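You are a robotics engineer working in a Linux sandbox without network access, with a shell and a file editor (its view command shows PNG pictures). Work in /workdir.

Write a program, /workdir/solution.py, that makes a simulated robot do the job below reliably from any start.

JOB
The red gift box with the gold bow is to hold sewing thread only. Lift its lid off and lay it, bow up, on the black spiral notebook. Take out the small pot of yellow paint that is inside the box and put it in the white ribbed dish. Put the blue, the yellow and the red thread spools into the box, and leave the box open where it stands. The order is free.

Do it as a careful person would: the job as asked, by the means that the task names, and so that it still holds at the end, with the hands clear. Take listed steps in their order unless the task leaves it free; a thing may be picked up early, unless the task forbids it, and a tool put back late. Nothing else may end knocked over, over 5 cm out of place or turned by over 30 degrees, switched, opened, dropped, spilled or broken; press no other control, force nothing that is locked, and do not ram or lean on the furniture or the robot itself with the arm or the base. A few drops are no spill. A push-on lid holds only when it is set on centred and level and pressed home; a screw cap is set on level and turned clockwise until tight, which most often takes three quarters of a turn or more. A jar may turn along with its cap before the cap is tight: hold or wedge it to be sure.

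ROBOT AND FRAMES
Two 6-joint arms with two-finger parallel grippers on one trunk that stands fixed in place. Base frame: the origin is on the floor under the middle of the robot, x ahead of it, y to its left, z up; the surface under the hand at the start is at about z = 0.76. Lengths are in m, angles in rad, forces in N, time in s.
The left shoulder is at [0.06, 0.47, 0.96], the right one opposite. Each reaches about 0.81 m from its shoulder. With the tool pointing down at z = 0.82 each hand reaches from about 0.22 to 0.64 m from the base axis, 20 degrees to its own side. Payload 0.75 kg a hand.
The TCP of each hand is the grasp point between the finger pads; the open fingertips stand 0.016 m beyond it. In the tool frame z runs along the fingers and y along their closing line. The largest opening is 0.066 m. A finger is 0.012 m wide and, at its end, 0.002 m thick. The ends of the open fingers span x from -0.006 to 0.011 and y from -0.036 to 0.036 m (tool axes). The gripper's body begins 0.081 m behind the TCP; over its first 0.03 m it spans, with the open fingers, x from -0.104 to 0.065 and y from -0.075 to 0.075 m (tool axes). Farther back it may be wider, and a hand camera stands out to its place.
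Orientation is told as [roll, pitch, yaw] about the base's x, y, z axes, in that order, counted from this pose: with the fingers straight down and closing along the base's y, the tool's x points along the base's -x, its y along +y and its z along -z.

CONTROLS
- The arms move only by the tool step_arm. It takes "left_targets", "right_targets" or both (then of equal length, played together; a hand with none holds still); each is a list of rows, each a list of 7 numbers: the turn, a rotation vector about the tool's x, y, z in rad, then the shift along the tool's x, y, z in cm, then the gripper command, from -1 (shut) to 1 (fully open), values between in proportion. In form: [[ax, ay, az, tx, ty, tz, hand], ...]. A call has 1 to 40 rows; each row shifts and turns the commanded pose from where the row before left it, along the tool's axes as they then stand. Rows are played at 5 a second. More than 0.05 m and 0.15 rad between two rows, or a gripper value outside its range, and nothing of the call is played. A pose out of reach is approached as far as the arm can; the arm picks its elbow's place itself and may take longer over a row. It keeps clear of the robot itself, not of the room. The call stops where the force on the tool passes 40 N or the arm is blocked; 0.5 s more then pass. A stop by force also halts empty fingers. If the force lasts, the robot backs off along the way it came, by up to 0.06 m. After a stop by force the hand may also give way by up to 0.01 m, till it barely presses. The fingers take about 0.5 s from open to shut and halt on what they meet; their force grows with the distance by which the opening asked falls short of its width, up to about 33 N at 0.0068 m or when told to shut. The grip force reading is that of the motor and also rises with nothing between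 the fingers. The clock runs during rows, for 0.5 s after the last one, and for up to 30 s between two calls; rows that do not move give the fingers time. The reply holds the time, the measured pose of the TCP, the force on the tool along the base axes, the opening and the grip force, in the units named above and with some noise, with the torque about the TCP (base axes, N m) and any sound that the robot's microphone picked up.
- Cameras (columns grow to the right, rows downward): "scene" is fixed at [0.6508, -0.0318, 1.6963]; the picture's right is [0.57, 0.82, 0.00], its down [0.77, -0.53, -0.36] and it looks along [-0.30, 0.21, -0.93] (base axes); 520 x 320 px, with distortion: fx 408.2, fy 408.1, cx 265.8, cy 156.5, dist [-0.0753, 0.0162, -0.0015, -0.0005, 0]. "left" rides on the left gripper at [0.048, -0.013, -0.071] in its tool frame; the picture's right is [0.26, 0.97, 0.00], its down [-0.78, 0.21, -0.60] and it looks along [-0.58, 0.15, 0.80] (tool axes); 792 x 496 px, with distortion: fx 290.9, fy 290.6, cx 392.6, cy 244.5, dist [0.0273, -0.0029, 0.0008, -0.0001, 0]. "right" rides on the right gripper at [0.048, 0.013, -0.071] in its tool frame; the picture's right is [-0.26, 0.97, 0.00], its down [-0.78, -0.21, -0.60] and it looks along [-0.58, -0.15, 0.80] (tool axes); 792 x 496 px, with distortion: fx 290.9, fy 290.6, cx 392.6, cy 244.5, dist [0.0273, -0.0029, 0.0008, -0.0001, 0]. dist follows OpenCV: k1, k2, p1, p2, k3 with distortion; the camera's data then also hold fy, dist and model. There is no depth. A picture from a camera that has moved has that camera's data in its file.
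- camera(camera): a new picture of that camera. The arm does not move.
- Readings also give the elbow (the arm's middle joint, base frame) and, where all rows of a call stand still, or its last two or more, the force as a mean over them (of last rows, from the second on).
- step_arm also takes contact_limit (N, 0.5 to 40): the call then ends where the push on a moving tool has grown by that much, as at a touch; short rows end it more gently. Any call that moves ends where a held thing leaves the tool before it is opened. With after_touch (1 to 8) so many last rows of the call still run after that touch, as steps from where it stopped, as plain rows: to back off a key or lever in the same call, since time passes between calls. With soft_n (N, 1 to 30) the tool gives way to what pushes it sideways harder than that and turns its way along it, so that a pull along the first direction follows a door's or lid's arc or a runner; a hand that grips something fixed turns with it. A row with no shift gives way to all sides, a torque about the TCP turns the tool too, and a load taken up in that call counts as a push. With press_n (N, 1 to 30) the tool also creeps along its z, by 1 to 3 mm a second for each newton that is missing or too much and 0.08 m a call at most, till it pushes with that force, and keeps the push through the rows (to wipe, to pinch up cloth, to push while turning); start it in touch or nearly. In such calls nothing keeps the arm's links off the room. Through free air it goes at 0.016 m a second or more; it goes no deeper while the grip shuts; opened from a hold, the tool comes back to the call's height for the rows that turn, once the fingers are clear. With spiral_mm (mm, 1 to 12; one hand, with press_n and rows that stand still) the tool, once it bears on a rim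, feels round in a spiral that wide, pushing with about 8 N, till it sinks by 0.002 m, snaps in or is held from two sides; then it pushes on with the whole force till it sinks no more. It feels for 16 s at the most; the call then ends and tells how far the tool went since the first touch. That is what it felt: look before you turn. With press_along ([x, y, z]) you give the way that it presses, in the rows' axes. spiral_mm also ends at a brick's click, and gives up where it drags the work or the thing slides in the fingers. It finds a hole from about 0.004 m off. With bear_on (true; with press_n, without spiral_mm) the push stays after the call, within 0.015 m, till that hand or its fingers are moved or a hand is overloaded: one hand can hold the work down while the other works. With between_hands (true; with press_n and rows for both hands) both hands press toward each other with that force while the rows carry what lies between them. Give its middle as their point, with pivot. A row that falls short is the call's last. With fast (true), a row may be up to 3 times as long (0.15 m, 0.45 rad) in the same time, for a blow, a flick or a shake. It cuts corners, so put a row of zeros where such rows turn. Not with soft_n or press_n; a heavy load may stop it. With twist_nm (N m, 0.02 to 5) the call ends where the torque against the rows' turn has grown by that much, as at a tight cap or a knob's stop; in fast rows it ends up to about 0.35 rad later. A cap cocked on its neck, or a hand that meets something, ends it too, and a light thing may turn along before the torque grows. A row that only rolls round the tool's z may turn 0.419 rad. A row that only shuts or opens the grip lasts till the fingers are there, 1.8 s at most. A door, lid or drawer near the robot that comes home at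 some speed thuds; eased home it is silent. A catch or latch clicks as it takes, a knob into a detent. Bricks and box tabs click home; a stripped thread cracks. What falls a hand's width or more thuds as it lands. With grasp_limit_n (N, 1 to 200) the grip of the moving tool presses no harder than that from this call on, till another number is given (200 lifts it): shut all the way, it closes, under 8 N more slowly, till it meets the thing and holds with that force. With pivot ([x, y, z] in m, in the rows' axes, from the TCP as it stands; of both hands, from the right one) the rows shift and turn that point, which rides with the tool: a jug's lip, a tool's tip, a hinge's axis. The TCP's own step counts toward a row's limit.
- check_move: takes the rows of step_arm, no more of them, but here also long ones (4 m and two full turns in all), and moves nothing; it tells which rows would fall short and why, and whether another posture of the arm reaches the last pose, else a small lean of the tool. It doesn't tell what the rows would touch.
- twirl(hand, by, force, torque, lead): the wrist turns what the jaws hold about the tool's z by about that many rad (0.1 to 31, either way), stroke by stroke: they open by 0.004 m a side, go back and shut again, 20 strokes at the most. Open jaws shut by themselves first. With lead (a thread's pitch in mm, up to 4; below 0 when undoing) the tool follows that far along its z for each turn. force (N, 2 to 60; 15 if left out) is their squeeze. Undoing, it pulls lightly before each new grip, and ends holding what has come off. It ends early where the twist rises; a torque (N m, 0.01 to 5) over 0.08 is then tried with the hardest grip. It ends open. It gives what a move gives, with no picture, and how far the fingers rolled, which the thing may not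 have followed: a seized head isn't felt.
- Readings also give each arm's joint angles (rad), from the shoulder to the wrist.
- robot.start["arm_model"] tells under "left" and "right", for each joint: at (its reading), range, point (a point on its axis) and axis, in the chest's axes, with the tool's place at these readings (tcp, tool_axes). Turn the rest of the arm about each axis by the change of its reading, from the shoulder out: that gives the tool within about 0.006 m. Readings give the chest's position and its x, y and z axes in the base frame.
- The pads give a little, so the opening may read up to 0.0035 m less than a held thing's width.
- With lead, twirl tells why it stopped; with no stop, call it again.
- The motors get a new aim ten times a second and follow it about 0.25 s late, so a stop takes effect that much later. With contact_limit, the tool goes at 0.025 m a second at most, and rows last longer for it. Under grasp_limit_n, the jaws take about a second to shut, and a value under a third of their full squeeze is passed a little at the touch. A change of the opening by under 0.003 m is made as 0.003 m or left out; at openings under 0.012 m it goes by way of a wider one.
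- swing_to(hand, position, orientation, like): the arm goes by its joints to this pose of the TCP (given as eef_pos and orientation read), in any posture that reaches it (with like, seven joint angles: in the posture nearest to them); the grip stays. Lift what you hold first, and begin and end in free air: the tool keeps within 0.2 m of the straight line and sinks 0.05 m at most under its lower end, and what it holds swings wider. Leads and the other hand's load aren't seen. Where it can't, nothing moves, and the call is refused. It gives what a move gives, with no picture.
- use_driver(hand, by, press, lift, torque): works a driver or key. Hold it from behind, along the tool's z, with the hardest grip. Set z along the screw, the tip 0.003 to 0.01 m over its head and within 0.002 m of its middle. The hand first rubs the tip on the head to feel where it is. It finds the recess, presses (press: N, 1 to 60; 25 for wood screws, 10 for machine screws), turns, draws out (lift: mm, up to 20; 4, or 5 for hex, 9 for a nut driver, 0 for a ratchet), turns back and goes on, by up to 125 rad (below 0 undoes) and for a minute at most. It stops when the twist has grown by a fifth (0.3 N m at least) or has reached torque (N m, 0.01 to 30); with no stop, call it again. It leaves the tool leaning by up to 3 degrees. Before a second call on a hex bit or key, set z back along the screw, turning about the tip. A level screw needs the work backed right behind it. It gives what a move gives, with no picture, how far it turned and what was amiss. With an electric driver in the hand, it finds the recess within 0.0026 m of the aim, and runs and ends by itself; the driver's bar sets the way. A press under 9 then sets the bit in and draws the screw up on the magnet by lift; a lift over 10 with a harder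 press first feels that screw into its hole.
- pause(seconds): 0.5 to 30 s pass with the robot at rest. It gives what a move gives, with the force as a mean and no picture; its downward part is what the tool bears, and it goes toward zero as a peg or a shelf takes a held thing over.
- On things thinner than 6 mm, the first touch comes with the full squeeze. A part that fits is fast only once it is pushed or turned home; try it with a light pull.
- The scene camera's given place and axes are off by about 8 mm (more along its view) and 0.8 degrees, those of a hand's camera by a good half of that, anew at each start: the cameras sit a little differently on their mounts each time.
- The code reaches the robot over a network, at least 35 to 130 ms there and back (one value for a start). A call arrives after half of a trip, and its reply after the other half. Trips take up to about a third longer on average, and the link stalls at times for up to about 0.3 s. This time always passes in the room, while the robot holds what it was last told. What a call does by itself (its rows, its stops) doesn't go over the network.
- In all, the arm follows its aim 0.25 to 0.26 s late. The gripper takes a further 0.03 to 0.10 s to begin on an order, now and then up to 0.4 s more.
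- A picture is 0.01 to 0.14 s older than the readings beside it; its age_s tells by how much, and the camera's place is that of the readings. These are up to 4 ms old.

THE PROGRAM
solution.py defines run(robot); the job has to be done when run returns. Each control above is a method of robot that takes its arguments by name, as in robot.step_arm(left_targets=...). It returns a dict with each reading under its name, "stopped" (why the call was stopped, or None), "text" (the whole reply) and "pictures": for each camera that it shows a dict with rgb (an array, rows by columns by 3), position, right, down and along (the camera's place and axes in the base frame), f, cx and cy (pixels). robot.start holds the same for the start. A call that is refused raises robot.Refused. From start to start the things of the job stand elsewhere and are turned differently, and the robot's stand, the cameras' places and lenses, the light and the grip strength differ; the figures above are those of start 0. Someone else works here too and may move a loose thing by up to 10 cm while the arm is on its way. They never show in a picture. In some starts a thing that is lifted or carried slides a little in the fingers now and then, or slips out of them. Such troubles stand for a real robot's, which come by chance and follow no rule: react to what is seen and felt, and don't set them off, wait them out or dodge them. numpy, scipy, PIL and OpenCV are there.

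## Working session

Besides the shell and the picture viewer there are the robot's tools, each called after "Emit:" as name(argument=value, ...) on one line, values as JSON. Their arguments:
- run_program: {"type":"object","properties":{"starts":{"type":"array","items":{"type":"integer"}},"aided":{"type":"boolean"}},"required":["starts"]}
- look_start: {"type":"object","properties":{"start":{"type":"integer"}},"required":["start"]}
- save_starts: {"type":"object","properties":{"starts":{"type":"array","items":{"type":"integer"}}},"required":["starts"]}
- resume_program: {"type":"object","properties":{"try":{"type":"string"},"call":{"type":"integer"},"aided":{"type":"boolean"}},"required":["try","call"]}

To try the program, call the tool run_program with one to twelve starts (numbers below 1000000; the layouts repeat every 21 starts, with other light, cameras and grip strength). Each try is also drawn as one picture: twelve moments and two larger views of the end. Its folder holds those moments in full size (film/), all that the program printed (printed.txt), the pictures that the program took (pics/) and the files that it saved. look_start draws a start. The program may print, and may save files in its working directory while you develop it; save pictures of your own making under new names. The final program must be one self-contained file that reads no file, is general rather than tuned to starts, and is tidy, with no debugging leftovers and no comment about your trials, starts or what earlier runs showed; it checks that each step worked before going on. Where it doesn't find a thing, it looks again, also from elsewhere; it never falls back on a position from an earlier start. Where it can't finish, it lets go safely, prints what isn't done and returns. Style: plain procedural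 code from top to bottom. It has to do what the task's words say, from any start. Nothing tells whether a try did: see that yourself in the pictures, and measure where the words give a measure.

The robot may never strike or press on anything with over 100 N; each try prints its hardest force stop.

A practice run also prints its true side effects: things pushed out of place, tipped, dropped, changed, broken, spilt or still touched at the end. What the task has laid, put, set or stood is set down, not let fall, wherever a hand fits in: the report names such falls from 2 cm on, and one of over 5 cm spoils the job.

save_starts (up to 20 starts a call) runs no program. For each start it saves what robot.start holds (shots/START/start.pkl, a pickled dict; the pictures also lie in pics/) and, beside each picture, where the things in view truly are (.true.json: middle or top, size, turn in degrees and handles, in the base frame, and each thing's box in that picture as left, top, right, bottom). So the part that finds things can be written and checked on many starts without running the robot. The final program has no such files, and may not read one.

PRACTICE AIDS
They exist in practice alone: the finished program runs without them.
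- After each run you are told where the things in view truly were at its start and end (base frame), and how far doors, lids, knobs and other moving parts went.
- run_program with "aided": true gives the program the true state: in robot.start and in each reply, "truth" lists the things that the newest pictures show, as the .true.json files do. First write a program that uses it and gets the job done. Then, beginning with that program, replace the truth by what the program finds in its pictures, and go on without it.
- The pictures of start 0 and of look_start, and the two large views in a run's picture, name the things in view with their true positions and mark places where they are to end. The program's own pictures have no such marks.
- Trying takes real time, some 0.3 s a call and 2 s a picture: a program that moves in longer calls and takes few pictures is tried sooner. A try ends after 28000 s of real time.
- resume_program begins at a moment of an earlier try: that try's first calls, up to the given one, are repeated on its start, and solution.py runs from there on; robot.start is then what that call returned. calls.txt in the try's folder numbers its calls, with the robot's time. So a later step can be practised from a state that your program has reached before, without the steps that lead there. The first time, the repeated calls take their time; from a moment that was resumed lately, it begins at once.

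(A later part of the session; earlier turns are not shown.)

```bash
cd /workdir && ls runs/040_start985176 runs/040_start985176/film && cat runs/040_start985176/printed.txt | head -60; grep -n -i -E "stop|force" runs/040_start985176/calls.txt | head -20; for d in runs/040_*; do echo "$d: $(cat $d/printed.txt | tr '\n' '|' | cut -c1-400)"; done
```

```text
runs/040_start985176:
calls.txt
film
film.png
pics
printed.txt
solution.py

runs/040_start985176/film:
00_0s.png
01_27s.png
02_54s.png
03_108s.png
04_141s.png
05_177s.png
06_224s.png
07_283s.png
08_350s.png
09_435s.png
10_540s.png
11_641s.png
runs/040_start186925: 
runs/040_start45927: 
runs/040_start494456: 
runs/040_start563893: 
runs/040_start658443: 
runs/040_start676129: 
runs/040_start679743: 
runs/040_start837107: 
runs/040_start95758: 
runs/040_start985176: 
```

View /workdir/runs/040_start985176/film.png

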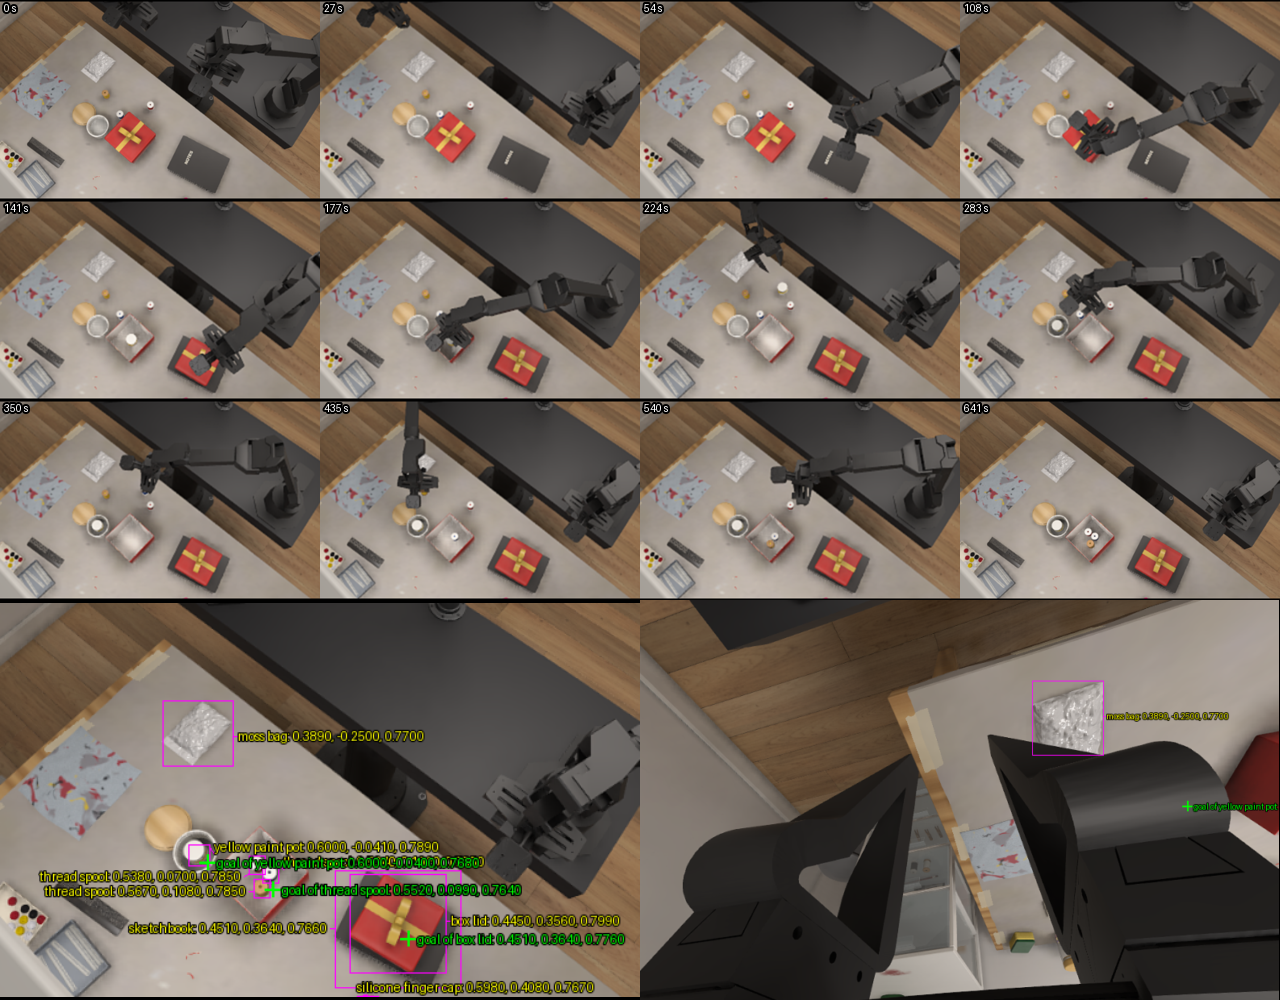

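```bash
cd /workdir && head -5 runs/040_start985176/calls.txt | cut -c1-300; wc -l runs/040_start985176/calls.txt; awk '{print $2,$3,$4}' runs/040_start985176/calls.txt | head -3; cat build.sh; ls src; ls
```

```text
1 2.0 s step_arm
2 4.0 s step_arm
3 4.1 s camera
4 6.5 s step_arm
5 6.6 s camera
406 runs/040_start985176/calls.txt
2.0 s step_arm
4.0 s step_arm
4.1 s camera
#!/bin/bash
cd /workdir
if [ "$1" = final ]; then cat src/*.py | grep -v '# DEV$' > solution.py; else cat src/*.py dev/wrap.py > solution.py; fi
python -c "compile(open('solution.py').read(),'s','exec')"
10_head.py
20_arm.py
30_cal.py
40_things.py
50_plan.py
60_act.py
build.sh
dev
keep
mont.py
pics
runs
shots
solution.py
src
start0
tr.py
view
```

```bash
cd /workdir && sed -n 1,420p solution.py
```

```text
"""Open the red gift box, move its paint pot to the dish and put the three thread spools into it.

Both arms first calibrate themselves from their own pictures. Things are then found by laying
their known outlines over the hand cameras' pictures. Every move of a thing is planned against a
model of the hand, looked at from close up, and checked afterwards.

Lengths are in m, angles in rad and forces in N. A pose is a 4 x 4 matrix in the base frame.
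"""
import itertools
from contextlib import contextmanager
from types import SimpleNamespace

import cv2
import numpy as np
from scipy.optimize import least_squares
from scipy.spatial.transform import Rotation

UP = np.array([0.0, 0.0, 1.0])
DOWN = np.diag([-1.0, 1.0, -1.0])
TABLE = 0.76
CRUISE = 0.95
WORK_AREA = ((0.18, 0.72), (-0.42, 0.55))
WIDEST = 0.066
PAD = np.array([0.003, 0.0, 0.008])
LINK = 0.306
WRIST_BEHIND_TCP = 0.2
EASY_REACH = 0.572
WRIST_REACH = 0.59
JOINTS = [0, 1, 3, 4, 5, 6]
FRICTION = np.radians([0.12, 1.25, 0.45, 0.2, 0.3, 0.15])
FIRM_TOUCH = 13.0
MOST_SLANT = 0.7
MOST_STEPS = 50
MOST_FAILURES = 6

# How sure a match has to be: to end a search, in an overview, in close pictures, at a glance at a round thing.
PLAIN, FAR_PROOF, PROOF, GLIMPSE = 0.7, 0.63, 0.53, 0.36
LAST_PLACE_CREDIT = 0.12

# How far off an arm may be: its six joints, its base's tilt and place, its camera's axes and place.
ERROR_SPREAD = np.r_[np.radians([1.2, 0.5, 0.5, 3.0, 2.0, 4.0, 0.25, 0.25]), [0.004] * 3,
                     np.radians([0.4] * 3), [0.004] * 3]

# Sections of a finger in mm: the tool's z, its least and greatest x, and its thickness along y.
FINGER = [(15, 0, 6, 2), (8, -3, 9, 5), (2, -6, 10, 8), (-4, -8, 11, 10.5), (-10, -10, 12, 13),
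          (-16, -13, 14, 15.5), (-22, -15, 16, 18), (-28, -18, 17, 21), (-34, -20, 18, 24), (-40, -22, 22, 27),
          (-46, -24, 25, 27), (-52, -26, 27, 27), (-58, -22, 22, 31), (-64, -18, 18, 31)]

# Undersides of the left hand's body and cameras in mm: from and to in the tool's x and y, and its z.
BODY = [(-21, 21, -74, 74, -70), (-38, 30, -79, 79, -84), (30, 46, -25, 0, -72), (46, 62, -25, 0, -80),
        (-114, -60, -30, 30, -94), (40, 50, -40, 40, -107), (40, 40, -30, 30, -140), (40, 40, -30, 30, -180)]

# Places, headings and tilts (degrees) of the left hand's overview; the right hand's are mirrored.
PARK = ((0.26, 0.40, 1.03), 0, 0)
SURVEY = [((0.24, 0.14, 1.03), 0, 0), ((0.30, 0.00, 1.02), 25, 0), ((0.40, 0.10, 1.00), -25, 0),
          ((0.46, 0.14, 0.98), -55, 12), ((0.40, 0.16, 0.96), -5, 28), ((0.42, 0.32, 0.96), -65, 15),
          ((0.36, 0.30, 1.02), 10, -10)]


class Trouble(Exception):
    """A step did not go as planned."""


@contextmanager
def attempt():
    """Report trouble in the steps within, and go on after them."""
    try:
        yield
    except Trouble as trouble:
        print(f"Trouble: {trouble}.")


# ---------------------------------------------------------------- geometry

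def turn(vector):
    return cv2.Rodrigues(np.asarray(vector, float))[0]


def turn_between(start, end):
    return Rotation.from_matrix(end[:3, :3] @ start[:3, :3].T).as_rotvec()


def frame(rotation=np.eye(3), position=(0.0, 0.0, 0.0)):
    pose = np.eye(4)
    pose[:3, :3], pose[:3, 3] = rotation, position
    return pose


def shifted(pose, by):
    return frame(pose[:3, :3], pose[:3, 3] + by)


def at_height(pose, height):
    return shifted(pose, (height - pose[2, 3]) * UP)


def raised(hand, by):
    """A hand's pose this much higher, on a way that is square to the fingers' closing line."""
    way = UP - hand[2, 1] * hand[:3, 1]
    return shifted(hand, by * way / way[2])


def apply(poses, points):
    return points @ np.swapaxes(poses[..., :3, :3], -1, -2) + poses[..., None, :3, 3]


def unit(vectors):
    return vectors / (np.linalg.norm(vectors, axis=-1, keepdims=True) + 1e-12)


def wrap(angle):
    return (angle + np.pi) % (2 * np.pi) - np.pi


def hand_pose(position, yaw, tilt=0.0):
    """The fingers close along a level line and point down, tilted toward the heading yaw."""
    return frame(turn(yaw * UP) @ turn([0.0, -tilt, 0.0]) @ DOWN, position)


def tilt_of(pose):
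    return np.arccos(np.clip(pose[2, 2], -1, 1))


def yaw_of(pose):
    return np.arctan2(pose[1, 0], pose[0, 0])


def grid(*axes):
    return np.stack(np.meshgrid(*axes, indexing="ij"), axis=-1).reshape(-1, len(axes))


def poses_at(places, rotations):
    """Every place with every rotation."""
    poses = np.tile(np.eye(4), (len(places), len(rotations), 1, 1))
    poses[..., :3, :3], poses[..., :3, 3] = rotations, np.asarray(places)[:, None]
    return poses.reshape(-1, 4, 4)


def spins(count):
    return np.array([turn(2 * np.pi * k / count * UP) for k in range(count)])


# ---------------------------------------------------------------- arms

def make_arm(start, name):
    model = start["arm_model"][name]
    chest = np.array(start["chest position"])
    points = np.array(model["point"])[JOINTS] + chest
    axes = Rotation.from_matrix(np.array(model["tool_axes"]).T).as_matrix()
    return SimpleNamespace(
        name=name, side=1 if name == "left" else -1, shoulder=points[1], points=points,
        axes=unit(np.array(model["axis"])[JOINTS]), at=np.array(model["at"])[JOINTS],
        home=frame(axes, model["tcp"] + chest), error=np.zeros(len(ERROR_SPREAD)),
        cast=np.zeros(3), slack=np.zeros(6), stretch=EASY_REACH, grip=1.0, held=None, parked=False)


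def kinematics(arm, joints, error=np.zeros(len(ERROR_SPREAD))):
    """The tool's pose and its Jacobian at these joint readings."""
    tilt = turn([error[6], error[7], 0.0])
    link = frame(tilt, arm.shoulder - tilt @ arm.shoulder + error[8:11])
    axes, points = [], []
    for axis, point, angle in zip(arm.axes, arm.points, joints - arm.at + error[:6]):
        axes.append(link[:3, :3] @ axis)
        points.append(link[:3, :3] @ point + link[:3, 3])
        rotation = turn(axis * angle)
        link = link @ frame(rotation, point - rotation @ point)
    tool = link @ arm.home
    return tool, np.vstack([np.cross(axes, tool[:3, 3] - points).T, np.transpose(axes)])


def joints_for(arm, pose, joints, error=np.zeros(len(ERROR_SPREAD)), free=np.ones(6)):
    """The joint readings for a pose. Where not all joints are free, the place counts more than the turn."""
    weights = np.array([1, 1, 1, 0.05, 0.05, 0.05])
    for _ in range(6):
        tool, jacobian = kinematics(arm, joints, error)
        miss = weights * np.r_[pose[:3, 3] - tool[:3, 3], turn_between(tool, pose)]
        jacobian = weights[:, None] * jacobian * free
        step = np.linalg.solve(jacobian.T @ jacobian + 1e-7 * np.eye(6), jacobian.T @ miss)
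        joints = joints + np.clip(step, -0.2, 0.2)
    return joints


def take_readings(cell, reply):
    for arm in cell.arms:
        rotation = Rotation.from_euler("xyz", reply[arm.name + "_orientation"]).as_matrix() @ DOWN
        read = frame(rotation, reply[arm.name + "_eef_pos"])
        arm.joints = joints_for(arm, read, np.array(reply[arm.name + "_joint angles"])[JOINTS])
        arm.width, arm.borne = reply[arm.name + "_width"], reply[arm.name + "_ft_force"][2]


def tool_pose(arm):
    return kinematics(arm, arm.joints, arm.error)[0]


def wrist_way(arm, poses):
    """The way from the shoulder to the wrist."""
    return poses[..., :3, 3] - WRIST_BEHIND_TCP * poses[..., :3, 2] - arm.shoulder - arm.error[8:11]


def reach_of(arm, poses):
    return np.linalg.norm(wrist_way(arm, poses), axis=-1)


def wrist_angles(arm, poses):
    """The sine of the wrist's bend down from the forearm's line, and its roll."""
    way = wrist_way(arm, poses)
    side, share = unit(np.cross(UP, way)), np.minimum(reach_of(arm, poses) / (2 * LINK), 1)[:, None]
    forearm = share * unit(way) + np.sqrt(1 - share ** 2) * np.cross(side, unit(way))
    hinge = np.cross(forearm, poses[:, :3, 2])
    return np.sum(hinge * side, 1), np.abs(np.arctan2(*np.einsum("ni,nij->jn", hinge, poses[:, :3, :2])))


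def leaned(arm, pose, pivot, stretch):
    """The pose, leaned about the pivot toward the shoulder till the wrist is no farther out than stretch."""
    step = turn(0.005 * unit(np.cross(UP, arm.shoulder - pivot)))
    for _ in range(200):
        if reach_of(arm, pose) <= stretch:
            break
        pose = frame(step, pivot - step @ pivot) @ pose
    return pose


def lean_and_yaw(arm, pose):
    """An orientation as a lean off the vertical and a yaw that the wrist reaches without unwinding."""
    across = np.cross(-UP, pose[:3, 2])
    lean = unit(across) * np.arctan2(np.linalg.norm(across), -pose[2, 2])
    level = turn(-lean) @ pose[:3, :3] @ DOWN
    dx, dy, _ = wrist_way(arm, pose)
    bearing = np.arctan2(dy, dx)
    return lean, bearing + wrap(np.arctan2(level[1, 0], level[0, 0]) - bearing)


def poses_between(arm, start, end, step):
    (lean0, yaw0), (lean1, yaw1) = lean_and_yaw(arm, start), lean_and_yaw(arm, end)
    way = end[:3, 3] - start[:3, 3]
    count = int(max(np.linalg.norm(way) / step, (np.linalg.norm(lean1 - lean0) + abs(yaw1 - yaw0)) / 0.1)) + 1
    return [frame(turn(lean0 + t * (lean1 - lean0)) @ turn((yaw0 + t * (yaw1 - yaw0)) * UP) @ DOWN,
                  start[:3, 3] + t * way) for t in np.arange(1, count + 1) / count]


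def play(cell, arm, rows):
    """Play the rows, and tell why they were stopped if they were."""
    for first in range(0, len(rows), 40):
        try:
            reply = cell.robot.step_arm(**{arm.name + "_targets": rows[first:first + 40]})
        except cell.robot.Refused as refusal:
            return str(refusal)
        take_readings(cell, reply)
        if reply["stopped"]:
            return reply["stopped"]


def still_rows(arm, count):
    return [[0.0] * 6 + [arm.grip]] * count


def joint_path(arm, end, step):
    """The joints on the straight way to a pose. The sticky shoulder is spared a small reversal."""
    poses = [leaned(arm, pose, pose[:3, 3], arm.stretch) for pose in poses_between(arm, tool_pose(arm), end, step)]
    for free in (np.ones(6), np.array([1, 0, 1, 1, 1, 1])):
        path = [arm.joints]
        for pose in poses:
            path.append(joints_for(arm, pose, path[-1], arm.error, free))
        shoulder = np.array(path)[:, 1] - arm.joints[1]
        if shoulder[-1] * arm.slack[1] > 0 or np.abs(shoulder).max() > 0.012:
            break
    return path


def move(cell, arm, end, step=0.025, rest=1):
    """Go straight to a true pose. A joint that reverses gets the slack of its friction added."""
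    arm.parked = False
    for _ in range(4):
        path, rows = joint_path(arm, end, step), []
        aim = kinematics(arm, arm.joints + arm.slack)[0]
        for before, joints in zip(path, path[1:]):
            arm.slack = np.clip(arm.slack + 6 * (joints - before), -FRICTION, FRICTION)
            last, aim = aim, kinematics(arm, joints + arm.slack)[0]
            change = np.linalg.inv(last) @ aim
            rotation, shift = Rotation.from_matrix(change[:3, :3]).as_rotvec(), change[:3, 3]
            parts = int(max(np.linalg.norm(rotation) / 0.145, np.linalg.norm(shift) / 0.048)) + 1
            rows += [[*(rotation / parts).tolist(), *(100 * shift / parts).tolist(), arm.grip]] * parts
        stopped = play(cell, arm, rows + still_rows(arm, rest))
        if not stopped:
            return
        arm.slack = np.zeros(6)
        # In a nearly stretched arm the joints' friction alone can read as the force that stops a call.
        if "force" not in stopped or reach_of(arm, tool_pose(arm)) < EASY_REACH + 0.003:
            break
    raise Trouble(f"the {arm.name} arm stopped: {stopped}")


def grip_for(width):
    return float(np.clip(2 * width / WIDEST - 1, -1, 1))


def set_opening(cell, arm, width):
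    """Open or shut the fingers. A stop halts them and eases the arm, so they are then told once more."""
    arm.grip = grip_for(width)
    if play(cell, arm, still_rows(arm, 3)):
        arm.slack = np.zeros(6)
        play(cell, arm, still_rows(arm, 3))


def rise(cell, arm, height):
    """Go up, at first in short steps that keep the hand on its line."""
    start = clear = tool_pose(arm)
    for by in (0.008, 0.022, 0.04):
        if start[2, 3] + by < min(height, CRUISE - 0.02):
            clear = raised(start, by)
            move(cell, arm, clear, step=0.008)
    if start[2, 3] < height - 0.005:
        move(cell, arm, at_height(clear, height))


def lower(cell, arm, pose):
    """Go down to the pose in steps, till there or till something bears the hand. Tell how far above it ends."""
    def above():
        return tool_pose(arm)[2, 3] - pose[2, 3]

    behind = 0.0
    for height in (0.045, 0.025, 0.012, 0.005, 0.001, 0.0):
        if above() > height + 0.0015:
            move(cell, arm, raised(pose, height), step=0.012)
            behind = behind + above() - height if above() - height > 0.003 else 0.0
            if behind > (0.0 if arm.borne > FIRM_TOUCH else 0.013):
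                break
    return above()


def overview_pose(arm, place, heading, tilt):
    return hand_pose(np.multiply(place, [1, arm.side, 1]), arm.side * np.radians(heading), np.radians(tilt))


def park(cell, arm):
    if not arm.parked:
        rise(cell, arm, CRUISE)
        arm.stretch = EASY_REACH
        move(cell, arm, overview_pose(arm, *PARK), step=0.04)
        arm.parked = True


def travel(cell, arm, end, height=CRUISE, stretch=EASY_REACH):
    """Have the other arm make room, and go to the pose over everything."""
    park(cell, cell.arms[arm.side > 0])
    rise(cell, arm, height)
    arm.stretch = max(stretch, EASY_REACH)
    step = 0.025 if arm.held else 0.04
    if end[2, 3] < height - 0.005:
        move(cell, arm, at_height(end, height), step)
    move(cell, arm, end, step, rest=4)


# ---------------------------------------------------------------- pictures and calibration

def take_view(cell, arm):
    """A picture of the arm's camera, freed of lens distortion."""
    picture = cell.robot.camera(camera=arm.name)["pictures"][arm.name]
    lens = np.array([[picture["f"], 0, picture["cx"]], [0, picture.get("fy", picture["f"]), picture["cy"]], [0, 0, 1]])
    axes = Rotation.from_matrix(np.transpose([picture["right"], picture["down"], picture["along"]])).as_matrix()
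    rgb = cv2.undistort(np.ascontiguousarray(picture["rgb"]), lens, np.array(picture.get("dist", [0] * 5), float))
    mount = np.linalg.inv(kinematics(arm, arm.joints)[0]) @ frame(axes, picture["position"])
    return SimpleNamespace(arm=arm, rgb=rgb, lens=lens, joints=arm.joints, width=arm.width, mount=mount)


def camera_pose(view, error):
    mount = frame(turn(error[11:14]) @ view.mount[:3, :3], view.mount[:3, 3] + error[14:17])
    return kinematics(view.arm, view.joints, error)[0] @ mount


def colour_cast(views):
    """The tint that the mostly grey room has in these pictures, as logarithms."""
    colours = np.concatenate([view.rgb[::8, ::8].reshape(-1, 3) for view in views]).astype(float)
    colours = np.log(colours[(colours.min(1) > 50) & (colours.max(1) < 250)])
    return np.median(colours - colours.mean(1, keepdims=True), axis=0)


def features(view):
    grey = cv2.cvtColor(view.rgb, cv2.COLOR_RGB2GRAY)
    grey = np.clip(grey * (160 / max(np.percentile(grey, 80), 1)), 0, 255).astype(np.uint8)
    fingers = cv2.morphologyEx((grey < 45).astype(np.uint8), cv2.MORPH_OPEN, np.ones((15, 15), np.uint8))
    free = 1 - cv2.dilate(fingers, np.ones((9, 9), np.uint8))
    spots, codes = cv2.SIFT_create(1500, contrastThreshold=0.015).detectAndCompute(grey, free)
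    if len(spots) < 2:
        return np.zeros((0, 3)), np.zeros((0, 128))
    rays = np.array([[*spot.pt, 1.0] for spot in spots]) @ np.linalg.inv(view.lens).T
    return rays, np.sqrt(codes / codes.sum(1, keepdims=True))


def shared_rays(first, second):
    """The rays of the features that two pictures share."""
    if min(len(first[0]), len(second[0])) < 15:
        return np.zeros((0, 2, 3))
    apart = np.sqrt(np.maximum(2 - 2 * first[1] @ second[1].T, 0))
    nearest, two = apart.argmin(1), np.partition(apart, 1, axis=1)
    sure = (two[:, 0] < 0.8 * two[:, 1]) & (apart.argmin(0)[nearest] == np.arange(len(nearest)))
    pairs = np.stack([first[0][sure], second[0][nearest[sure]]], axis=1)
    if len(pairs) < 15:
        return pairs[:0]
    good = cv2.findEssentialMat(pairs[:, 0, :2].copy(), pairs[:, 1, :2].copy(), np.eye(3),
                                cv2.USAC_MAGSAC, 0.999, 0.004)[1]
    return pairs[good[:, 0] > 0] if good is not None and good.sum() >= 12 else pairs[:0]


def calibrate(cell, views):
    """Find the arms' errors with which the rays of shared features meet; tell how many then do."""
    found = [features(view) for view in views]
    links, rays = [], []
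    for i, j in itertools.combinations(range(len(views)), 2):
        pairs = cell.random.permutation(shared_rays(found[i], found[j]))[:80]
        links += [(i, j)] * len(pairs)
        rays += list(pairs)
    if not links:
        return 0
    links, rays = np.array(links), np.array(rays)

    def errors(scaled):
        return dict(zip((arm.name for arm in cell.arms), scaled.reshape(2, -1) * ERROR_SPREAD))

    def pixels_off(scaled):
```

```bash
cd /workdir && sed -n 420,860p solution.py
```

```text
    def pixels_off(scaled):
        cameras = np.array([camera_pose(view, errors(scaled)[view.arm.name]) for view in views])[links]
        ways = np.einsum("nkij,nkj->nki", cameras[:, :, :3, :3], rays)
        normals = np.cross(ways[:, ::-1], (cameras[:, 0, :3, 3] - cameras[:, 1, :3, 3])[:, None])
        slopes = np.einsum("nkji,nkj->nki", cameras[:, :, :3, :2], normals)
        return views[0].lens[0, 0] * np.sum(ways[:, 0] * normals[:, 0], 1) / np.linalg.norm(slopes, axis=(1, 2))

    def residuals(scaled, soft):
        off = pixels_off(scaled)
        return np.r_[np.sign(off) * np.sqrt(np.log1p((off / soft) ** 2)), scaled]

    scaled = np.zeros(2 * len(ERROR_SPREAD))
    for soft in (12.0, 4.0, 1.5, 0.6):
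        scaled = least_squares(residuals, scaled, args=(soft,), max_nfev=10).x
    for arm in cell.arms:
        arm.error = errors(scaled)[arm.name]
    met = links[np.abs(pixels_off(scaled)) < 1.0]
    owners = np.array([view.arm.side for view in views])[met].sum(1)
    return min(np.sum(owners == kind) for kind in (-2, 0, 2))


# ---------------------------------------------------------------- what the things look like

def edge(points, outward, channel, contrast, front, back=np.zeros(3), thickness=1.0, reverse=-1.0):
    """Points on a contour, across which a channel drops by about this contrast on the way outward.

    It shows where the face with the normal front looks at the camera and the one with back does not.
    Reverse tells how much a rise counts, as where a white thing lies in the hand's shadow.
    """
    points, outward, front, back = np.broadcast_arrays(points, outward, front, back)
    blur = 1.0 if channel == "light" else 1.6
    return SimpleNamespace(points=points.reshape(-1, 3), outward=blur * unit(outward).reshape(-1, 3),
                           faces=np.reshape([front, back], (2, -1, 3)), channel=channel,
                           contrast=contrast, thickness=thickness, reverse=reverse)


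def joined(*edges):
    first = vars(edges[0])
    return SimpleNamespace(**{**first, **{key: np.concatenate([vars(one)[key] for one in edges], axis=-2)
                                          for key in ("points", "outward", "faces")}})


def circle(count, start=0.0):
    angles = start + np.arange(count) * 2 * np.pi / count
    return np.c_[np.cos(angles), np.sin(angles), np.zeros(count)]


def rectangle(half_x, half_y, count):
    """For each pair of opposite sides, points along them and their normals."""
    normals = circle(4)[:, None]
    along = np.cross(UP, normals) * np.linspace(-0.92, 0.92, count)[:, None]
    return [((normals + along)[first::2] * [half_x, half_y, 0], normals[first::2]) for first in (0, 1)]


def flanks(sides, turned, radius, heights, channel, contrast):
    """The upright contours of a body, between faces that are turned this far to both sides."""
    around = circle(sides, turned)
    points = radius * around + np.multiply.outer(heights, UP)[:, None]
    faces = np.array([circle(sides), circle(sides, 2 * turned)])[:, None]
    return edge(points, around, channel, contrast, faces, faces[::-1])


def end_outline(radius, height, channel, contrast, **options):
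    """The contour of a round body's end: its far half where the end shows, and else its near half."""
    around, end = circle(20), np.sign(height) * UP
    points = radius * around + height * UP
    return joined(edge(points, around + end, channel, contrast, end, around, **options),
                  edge(points, around + end, channel, contrast, around, end))


def spool_edges(colour, flange, flange_thickness):
    """The edges of a spool that stands, and of one that lies."""
    around, ends = circle(20), np.array([UP, -UP])[:, None]
    near_side = around - 0.15 * ends
    sides = flanks(12, np.pi / 12, 0.0122, [-0.009, -0.003, 0.003, 0.009], colour, 0.3)
    under_flange = 0.014 * around + (0.0215 - flange_thickness) * ends
    thread = joined(edge(under_flange, ends - around, colour, 0.3, ends, -near_side),
                    edge(0.012 * around - 0.0155 * ends, around - ends, colour, 0.3, near_side, -ends))
    standing = [edge(0.014 * around + 0.0213 * ends, around, flange, 0.1, ends, near_side, reverse=0.6),
                edge(0.003 * circle(8) + 0.0215 * ends, circle(8), "light", -0.2, ends, thickness=0.002),
                joined(sides, thread)]
    lying = [flanks(12, np.pi / 12, 0.0122, np.linspace(-0.013, 0.013, 8), colour, 0.3), thread,
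             *(end_outline(0.014, height, flange, 0.1, thickness=0.002, reverse=0.6) for height in (0.0213, -0.0213))]
    return standing, lying


def pot_edges():
    """The edges of the pot as it stands, and as it lies."""
    around = circle(24)
    near_side = around - 0.15 * UP
    standing = [edge(0.0205 * circle(32) + 0.022 * UP, circle(32), "light", 0.08, UP, reverse=0.6),
                joined(edge(0.021 * around + 0.0078 * UP, UP - around, "yellow", 0.4, near_side, thickness=0.001),
                       flanks(12, np.pi / 12, 0.0213, [-0.001, 0.002, 0.005], "yellow", 0.4),
                       edge(0.021 * around[::2] - 0.0035 * UP, around[::2] - UP, "yellow", 0.4, near_side[::2]))]
    lying = [end_outline(0.0205, 0.022, "light", 0.08, reverse=0.6),
             end_outline(0.021, -0.0222, "yellow", 0.3, thickness=0.001),
             edge(0.0205 * around + 0.0125 * UP, UP, "light", -0.15, around, thickness=0.0005),
             edge(0.019 * around + 0.0078 * UP, UP, "yellow", 0.4, around),
             flanks(12, np.pi / 12, 0.019, np.linspace(0.0, 0.005, 5), "yellow", 0.4)]
    return standing, lying


def dish_edges():
    return [edge(radius * circle(32) + 0.023 * UP, way * circle(32), "light", 0.15, UP, thickness=0.002)
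            for radius, way in ((0.045, 1), (0.0405, -1))]


def notebook_edges():
    return [joined(edge(points + 0.0045 * UP, normals + UP, "light", -0.25, UP, normals),
                   edge(points - 0.0065 * UP, normals - UP, "light", -0.25, normals))
            for points, normals in rectangle(0.0775, 0.105, 14)]


def lid_edges():
    sides = circle(2)[:, None]
    ribbon = 0.0094 * sides + np.outer(np.r_[-65:-24:8, 25:66:8], [0, 0.001, 0])
    corners = flanks(4, np.pi / 4, 0.0695 * np.sqrt(2), [-0.01, 0.0, 0.01], "red", 0.3)
    along, across = (edge(points + 0.014 * UP, normals + UP, "red", 0.3, UP, normals)
                     for points, normals in rectangle(0.0695, 0.0695, 10))
    return [joined(along, corners), across, edge(ribbon + 0.0145 * UP, sides, "yellow", 0.25, UP, thickness=0.006)]


def box_edges():
    pairs = rectangle(0.0647, 0.0647, 14)
    corners = flanks(4, np.pi / 4, 0.0655 * np.sqrt(2), np.linspace(-0.04, 0.04, 5), "red", 0.3)
    foot = [edge(points[:, ::2] - 0.0485 * UP, normals - UP, "red", 0.3, normals) for points, normals in pairs]
    rim = [edge(points + 0.0485 * UP, -normals, "red", 0.12, UP, thickness=0.0) for points, normals in pairs]
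    return [*rim, joined(*foot, corners)]


def make_things():
    """Each thing's frame lies in its middle, and half is half its size.

    A hollow thing has a wall and a floor. One that is to be moved has a home, the heights at which
    the pads may hold it, its width there, and the openings with which to go round it and to let it go.
    """
    def thing(name, half, edges, lying_edges=None, is_round=False, colour=None, wall=0.0, floor=0.0,
              home=None, holds=(), width=0.0, openings=()):
        return SimpleNamespace(name=name, half=np.array(half), edges=edges, lying_edges=lying_edges or edges,
                               is_round=is_round, colour=colour, wall=wall, floor=floor,
                               home=home, holds=holds, width=width, openings=openings,
                               pose=None, known=False, grasp=None, relayed=False, fell=False, failures=0)

    def spool(colour, *flange):
        return thing(colour + " spool", (0.014, 0.014, 0.0215), *spool_edges(colour, *flange), is_round=True,
                     colour=colour, home=box, holds=(0.004, 0.008), width=0.022, openings=(0.04, 0.036))

    box = thing("box", (0.0655, 0.0655, 0.0485), box_edges(), wall=0.0035, floor=0.004)
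    notebook = thing("notebook", (0.0775, 0.105, 0.0065), notebook_edges())
    dish = thing("dish", (0.045, 0.045, 0.023), dish_edges(), is_round=True, wall=0.006, floor=0.008)
    lid = thing("lid", (0.0695, 0.0695, 0.0145), lid_edges(),
                home=notebook, holds=(0.027,), width=0.016, openings=(0.04, 0.04))
    pot = thing("pot", (0.022, 0.022, 0.0225), *pot_edges(), is_round=True, colour="yellow",
                home=dish, holds=(0.005, 0.009, 0.0125, 0.016), width=0.04, openings=(0.052, 0.048))
    things = [lid, pot, spool("blue", "light", 0.0028), spool("yellow", "warm", 0.0045), spool("red", "light", 0.0028),
              box, notebook, dish]
    return {one.name: one for one in things}


def hull_points(thing, heights=(-1, 1)):
    """Points round the thing's side, at these shares of its half height."""
    around = circle(16) if thing.is_round else circle(16) / np.abs(circle(16)).max(1, keepdims=True)
    return np.concatenate([(around + height * UP) * thing.half for height in heights])


def finger_points(width):
    """Points on the outer faces of both fingers, in the tool's frame."""
    z, back, front, outside = 0.001 * np.array(FINGER).T
    points = [np.c_[back + share * (front - back), side * (outside + width / 2), z]
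              for side in (1, -1) for share in (0.0, 0.5, 1.0)]
    return np.reshape(points, (2, -1, 3))


# ---------------------------------------------------------------- finding things

def pixels(view, points):
    """Where points of the camera's frame lie in the picture."""
    flat = points @ view.lens.T
    return flat[..., :2] / np.maximum(flat[..., 2:], 1e-3)


def prepare(view, hiding=()):
    """Split the picture into channels, blank where the fingers or these bodies hide the room."""
    view.camera = camera_pose(view, view.arm.error)
    tool = kinematics(view.arm, view.joints, view.arm.error)[0]
    hidden = (view.rgb.max(2) == 0).astype(np.uint8)
    fingers = finger_points(view.width)
    inner = fingers * [1, 0, 1] + np.sign(fingers) * [0, view.width / 2, 0]
    for body in [*np.concatenate([fingers, inner], axis=1), *hiding]:
        outline = pixels(view, apply(np.linalg.inv(view.camera) @ tool, body))
        cv2.fillConvexPoly(hidden, cv2.convexHull(outline.astype(np.int32)), 1)
    balanced = cv2.GaussianBlur((view.rgb / np.exp(view.arm.cast)).astype(np.float32), (0, 0), 0.6)
    red, green, blue = np.log(balanced + 12).transpose(2, 0, 1)
    blank = np.where(cv2.dilate(hidden, np.ones((7, 7), np.uint8)), np.float32("nan"), np.float32(0))
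    off_red = np.maximum(0.7 * (green - blue), 2 * (blue - green))
    view.channels = {"light": blank + (red + green + blue) / 3,
                     "warm": blank + red - blue,
                     "red": blank + np.maximum(red - green - off_red - 0.03, 0),
                     "yellow": blank + np.maximum(np.minimum(red, green) - blue - 0.2, 0),
                     "blue": blank + 1.5 * np.maximum(blue - np.maximum(red - 0.15, green) - 0.05, 0)}
    view.sight = np.full(np.array(red.shape) // 2, np.inf, np.float32)
    return view


def limit_sight(cell, thing, view):
    """Note for every second pixel at which depth the box or its lid would hide the thing."""
    view.sight[:] = np.inf
    rows, columns = 2 * np.indices(view.sight.shape)
    rays = np.stack([columns, rows, np.ones_like(rows)], axis=-1) @ np.linalg.inv(view.lens).T
    for one in others(cell, thing):
        if one.name in ("box", "lid"):
            eye = np.linalg.inv(one.pose) @ view.camera
            crossings = (np.array([-one.half, one.half]) - eye[:3, 3])[:, None, None] / (rays @ eye[:3, :3].T)
            entries, leaves = crossings.min(0), crossings.max(0).min(-1)
            stops = np.where((entries.argmax(-1) == 2) & bool(one.wall), leaves, entries.max(-1))
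            depths = np.where(entries.max(-1) < leaves, stops + 0.005, np.inf)
            view.sight = np.minimum(view.sight, depths, dtype=np.float32)


def projections_of(view, poses):
    return (view.lens @ np.linalg.inv(view.camera)[:3] @ poses).astype(np.float32)


def sample(view, channel, projections, points):
    rows = projections.reshape(-1, 4) @ np.c_[points, np.ones(len(points))].T.astype(np.float32)
    u, v, depth = rows.reshape(len(projections), 3, -1).transpose(1, 0, 2)
    depth = np.maximum(depth, 1e-4)
    values = cv2.remap(view.channels[channel], u / depth, v / depth, cv2.INTER_LINEAR, borderValue=float("nan"))
    values[depth > cv2.remap(view.sight, 0.5 * u / depth, 0.5 * v / depth, cv2.INTER_NEAREST)] = np.nan
    return values


def match(thing, poses, view, gap):
    """How well the picture shows the thing at each pose, from 0 to 1, sampled this far beside its edges.

    Each kind of edge that faces the camera has to show, and one that is out of sight counts as doubtful.
    """
    projections = projections_of(view, poses)
    eyes = np.einsum("nji,nj->ni", poses[:, :3, :3], view.camera[:3, 3] - poses[:, :3, 3])
    total, facing_count, shown_count = np.zeros((3, len(poses)))
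    for one in thing.edges if is_upright(poses[0]) else thing.lying_edges:
        front, back = (eyes @ face.T > np.sum(face * one.points, 1) for face in one.faces)
        drop = (sample(view, one.channel, projections, one.points - min(gap, one.thickness) * one.outward)
                - sample(view, one.channel, projections, one.points + gap * one.outward))
        facing = front & ~back
        shown = facing & np.isfinite(drop)
        hits = np.tanh(drop / one.contrast)
        hits = np.where(shown, np.maximum(hits, -one.reverse * hits), 0).sum(1)
        total += facing.sum(1) * np.log((np.maximum(hits, 0) + 0.6) / (shown.sum(1) + 2))
        facing_count += facing.sum(1)
        shown_count += shown.sum(1)
    return np.exp(total / np.maximum(facing_count, 1)) * shown_count / (shown_count + 3)


def evidence(thing, poses, views, gap):
    return np.concatenate([sum(match(thing, poses[first:first + 2000], view, gap) ** 2 for view in views)
                           for first in range(0, len(poses), 2000)])


def nudged(pose, steps, axes):
    """The pose after each of these shifts along and turns about the axes of a frame."""
    moves = np.tile(np.eye(4), (len(steps), 1, 1))
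    moves[:, :3, 3], moves[:, :3, :3] = steps[:, :3], Rotation.from_rotvec(steps[:, 3:]).as_matrix()
    return axes @ moves @ (np.linalg.inv(axes) @ pose)


def coarseness(thing):
    return 0.14 * thing.half[0] + 0.002


def refine(cell, thing, pose, views, spread):
    """The best pose near this one. Spread tells how far it may shift along and turn about the base's axes."""
    axes, widest = frame(position=pose[:3, 3]), max(spread[:3])
    finest = min(0.001, 0.005 * min(np.linalg.norm((view.camera - pose)[:3, 3]) for view in views))
    steps = cell.random.standard_normal((1500, 6))
    for gap in np.geomspace(min(0.8 * coarseness(thing), widest), finest, 12):
        score = evidence(thing, nudged(pose, steps * spread, axes), views, gap)
        best = steps[np.argsort(-score / (1 + 0.02 * np.sum(steps ** 2, 1)))[:20]]
        steps = (best.mean(0) + 0.22 * cell.random.standard_normal((250, 20)) @ (best - best.mean(0))
                 + 0.25 * gap / widest * cell.random.standard_normal((250, 6)))
    return nudged(pose, best.mean(0)[None] * spread, axes)[0]


def sureness(thing, pose, views):
    """How well the two best pictures show the thing."""
    return np.mean(np.sort([match(thing, pose[None], view, 0.0018)[0] for view in views])[-2:])


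def is_upright(pose):
    return abs(pose[2, 2]) > 0.9


def has_toppled(thing):
    return thing.is_round and not is_upright(thing.pose)


def refine_at_rest(cell, thing, pose, views):
    """Refine the pose of a thing that rests. Its height and tilt are left alone where one picture is all."""
    several = len(views) > 1
    shift = max(0.005, 0.6 * coarseness(thing)) if several else 0.003
    tilt = 0.08 * (several and thing.name == "lid")
    yaw = 0.0 if thing.is_round and is_upright(pose) else 0.15 if thing.is_round else 0.05 if several else 0.02
    return refine(cell, thing, pose, views, np.array([shift, shift, 0.004 if several else 0.0005, tilt, tilt, yaw]))


def resting_ways(thing):
    """Ever less likely ways in which the thing may rest: its rotations, and the heights of its middle."""
    radius, height = thing.half[0], thing.half[2]
    if thing.name == "lid":
        yield spins(30)[:15], [height + 0.071, height + 0.013]
        yield spins(30)[:15], [height + 0.097, height]
        yield [yaw @ turn(0.55 * way) for yaw in spins(24)[:12] for way in circle(4)], [height + 0.04]
    elif not thing.is_round:
        yield spins(36)[:18], [height]
    elif not thing.home:
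        yield spins(1), [height]
    else:
        yield spins(1), [height + 0.002, height + 0.011]
        headings = spins(16)[:16 if thing.name == "pot" else 8]
        yield headings @ turn([0.0, np.pi / 2, 0.0]), [radius + 0.002, radius + 0.011]


def shows_colour(thing, places, view):
    projections = projections_of(view, poses_at(places, spins(1)))
    return np.concatenate([np.any(sample(view, thing.colour, part, 0.8 * hull_points(thing, [0])) > 0.25, axis=1)
                           for part in np.array_split(projections, 10)])


def likely_poses(cell, thing, views, rotations, heights):
    """The few poses in the work area, with these rotations and heights, at which the thing roughly shows."""
    places = grid(*(np.arange(low, high, coarseness(thing)) for low, high in WORK_AREA), TABLE + np.array(heights))
    if thing.colour:
        coloured = np.any([shows_colour(thing, places, view) for view in views], axis=0)
        places = places[coloured & (room_at(cell, thing, places) > 0.3 * thing.half[0])]
    if not len(places):
        return []
    poses = poses_at(places, rotations)
    score, likely = evidence(thing, poses, views, coarseness(thing)), []
    for _ in range(6):
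        likely.append(poses[np.argmax(score)])
        score[np.linalg.norm(poses[:, :3, 3] - likely[-1][:3, 3], axis=1) < 0.012] = 0
    return likely


def candidates(cell, thing, views):
    """Where these pictures may show the thing, as sureness and pose, the surest first."""
    def fitted(start, credit=0.0):
        pose = refine_at_rest(cell, thing, start, views)
        return sureness(thing, pose, views) + credit, pose

    for view in views:
        limit_sight(cell, thing, view)
    fits = [] if thing.pose is None else [fitted(thing.pose, LAST_PLACE_CREDIT * thing.known)]
    for rotations, heights in resting_ways(thing):
        if any(sure > PLAIN for sure, _ in fits):
            break
        fits += [fitted(start) for start in likely_poses(cell, thing, views, rotations, heights)]
    return sorted(fits, key=lambda fit: -fit[0])


def search(cell, thing, views, needed):
    """Note the thing's pose if these pictures show it, and tell whether they do."""
    sure, pose = [*candidates(cell, thing, views), (0.0, np.eye(4))][0]
    thing.known = sure > needed
    if thing.known:
        thing.pose = pose
    return thing.known


# ---------------------------------------------------------------- planning

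def points_along(corners, step=0.005):
    """Points on the way through the corners, too close together for a thin wall to pass between them."""
    lengths = np.r_[0, np.cumsum(np.linalg.norm(np.diff(corners, axis=0), axis=1))]
    marks = np.union1d(lengths, np.arange(0, lengths[-1], step))
    return np.transpose([np.interp(marks, lengths, axis) for axis in np.transpose(corners)])


def hand_points(arm, width):
    """Points on the edges of the fingers and of the hand's body."""
    outlines = [0.001 * np.c_[[x0, x1, x1, x0, x0], arm.side * np.array([y0, y0, y1, y1, y0]), [z] * 5]
                for x0, x1, y0, y1, z in BODY]
    return np.concatenate([points_along(line) for line in [*finger_points(width).reshape(6, -1, 3), *outlines]])


def distance(thing, points):
    """How far the points lie outside the thing."""
    def corner(across, up):
        return np.hypot(np.maximum(across, 0), np.maximum(up, 0)) + np.minimum(np.maximum(across, up), 0)

    x, y, z = np.moveaxis(apply(np.linalg.inv(thing.pose).astype(np.float32), points), -1, 0)
    half_x, half_y, half_z = thing.half.tolist()
    across = np.hypot(x, y) - half_x if thing.is_round else corner(np.abs(x) - half_x, np.abs(y) - half_y)
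    outside = corner(across, np.abs(z) - half_z)
    if thing.wall:
        return np.maximum(outside, -corner(across + thing.wall, thing.floor - half_z - z))
    if thing.name == "lid":
        return np.minimum(outside, corner(corner(np.abs(x) - 0.043, np.abs(y) - 0.01), np.abs(z - 0.025) - 0.013))
    return outside


def others(cell, thing):
    return [one for one in cell.things.values() if one is not thing and one.known]


def room_at(cell, thing, points):
    """How far each point lies from everything but this thing."""
    return np.min([np.ones(len(points)), *(distance(one, points) for one in others(cell, thing))], axis=0)


def clearance(cell, thing, poses, points):
    """How near these points come, at each pose, to the table and to everything but this thing."""
    points = apply(poses.astype(np.float32), points.astype(np.float32))
    nearest = points[..., 2].min(1) - TABLE
    for one in others(cell, thing):
        near = np.linalg.norm(poses[:, :3, 3] - one.pose[:3, 3], axis=1) < 0.15 + np.linalg.norm(one.half)
        nearest[near] = np.minimum(nearest[near], distance(one, points[near]).min(1))
    return nearest


def rate(cell, arm, thing, hands, points, needed):
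    """The merit of hand poses: room around the hand first, then an upright hand and an unwound wrist."""
    way = wrist_way(arm, hands)
    reach = np.linalg.norm(way + (0.035 if thing.name == "lid" else 0.005) * UP, axis=1)
    bend, roll = wrist_angles(arm, hands)
    tilt = np.arccos(np.clip(-hands[:, 2, 2], -1, 1))
    usable = ((reach < WRIST_REACH) & (bend > 0.2) & (roll < 2.2) & (tilt < 0.95)
              & (np.sum(hands[:, :2, 2] * unit(way[:, :2]), axis=1) > -0.4)
              & (np.abs(hands[:, 2, 1]) < MOST_SLANT))
    room = np.full(len(hands), -1.0)
    room[usable] = clearance(cell, thing, hands[usable], points)
    strain = 0.004 * tilt + 0.0005 * roll + 0.25 * np.maximum(reach - EASY_REACH, 0)
    poor_sight = 0.02 * np.maximum(hands[:, 2, 0], 0)
    merit = np.interp(room, [-0.002, 0.001, 0.006, 0.025], [-0.06, 0.001, 0.0066, 0.0085]) - strain - poor_sight
    return np.where(room >= needed, merit, -np.inf)


def home_places(thing):
    """The poses in which to release the thing in its home, and a liking for each.

    Where the hand doesn't fit in any lower, the pot may be released a little above the dish's floor.
```

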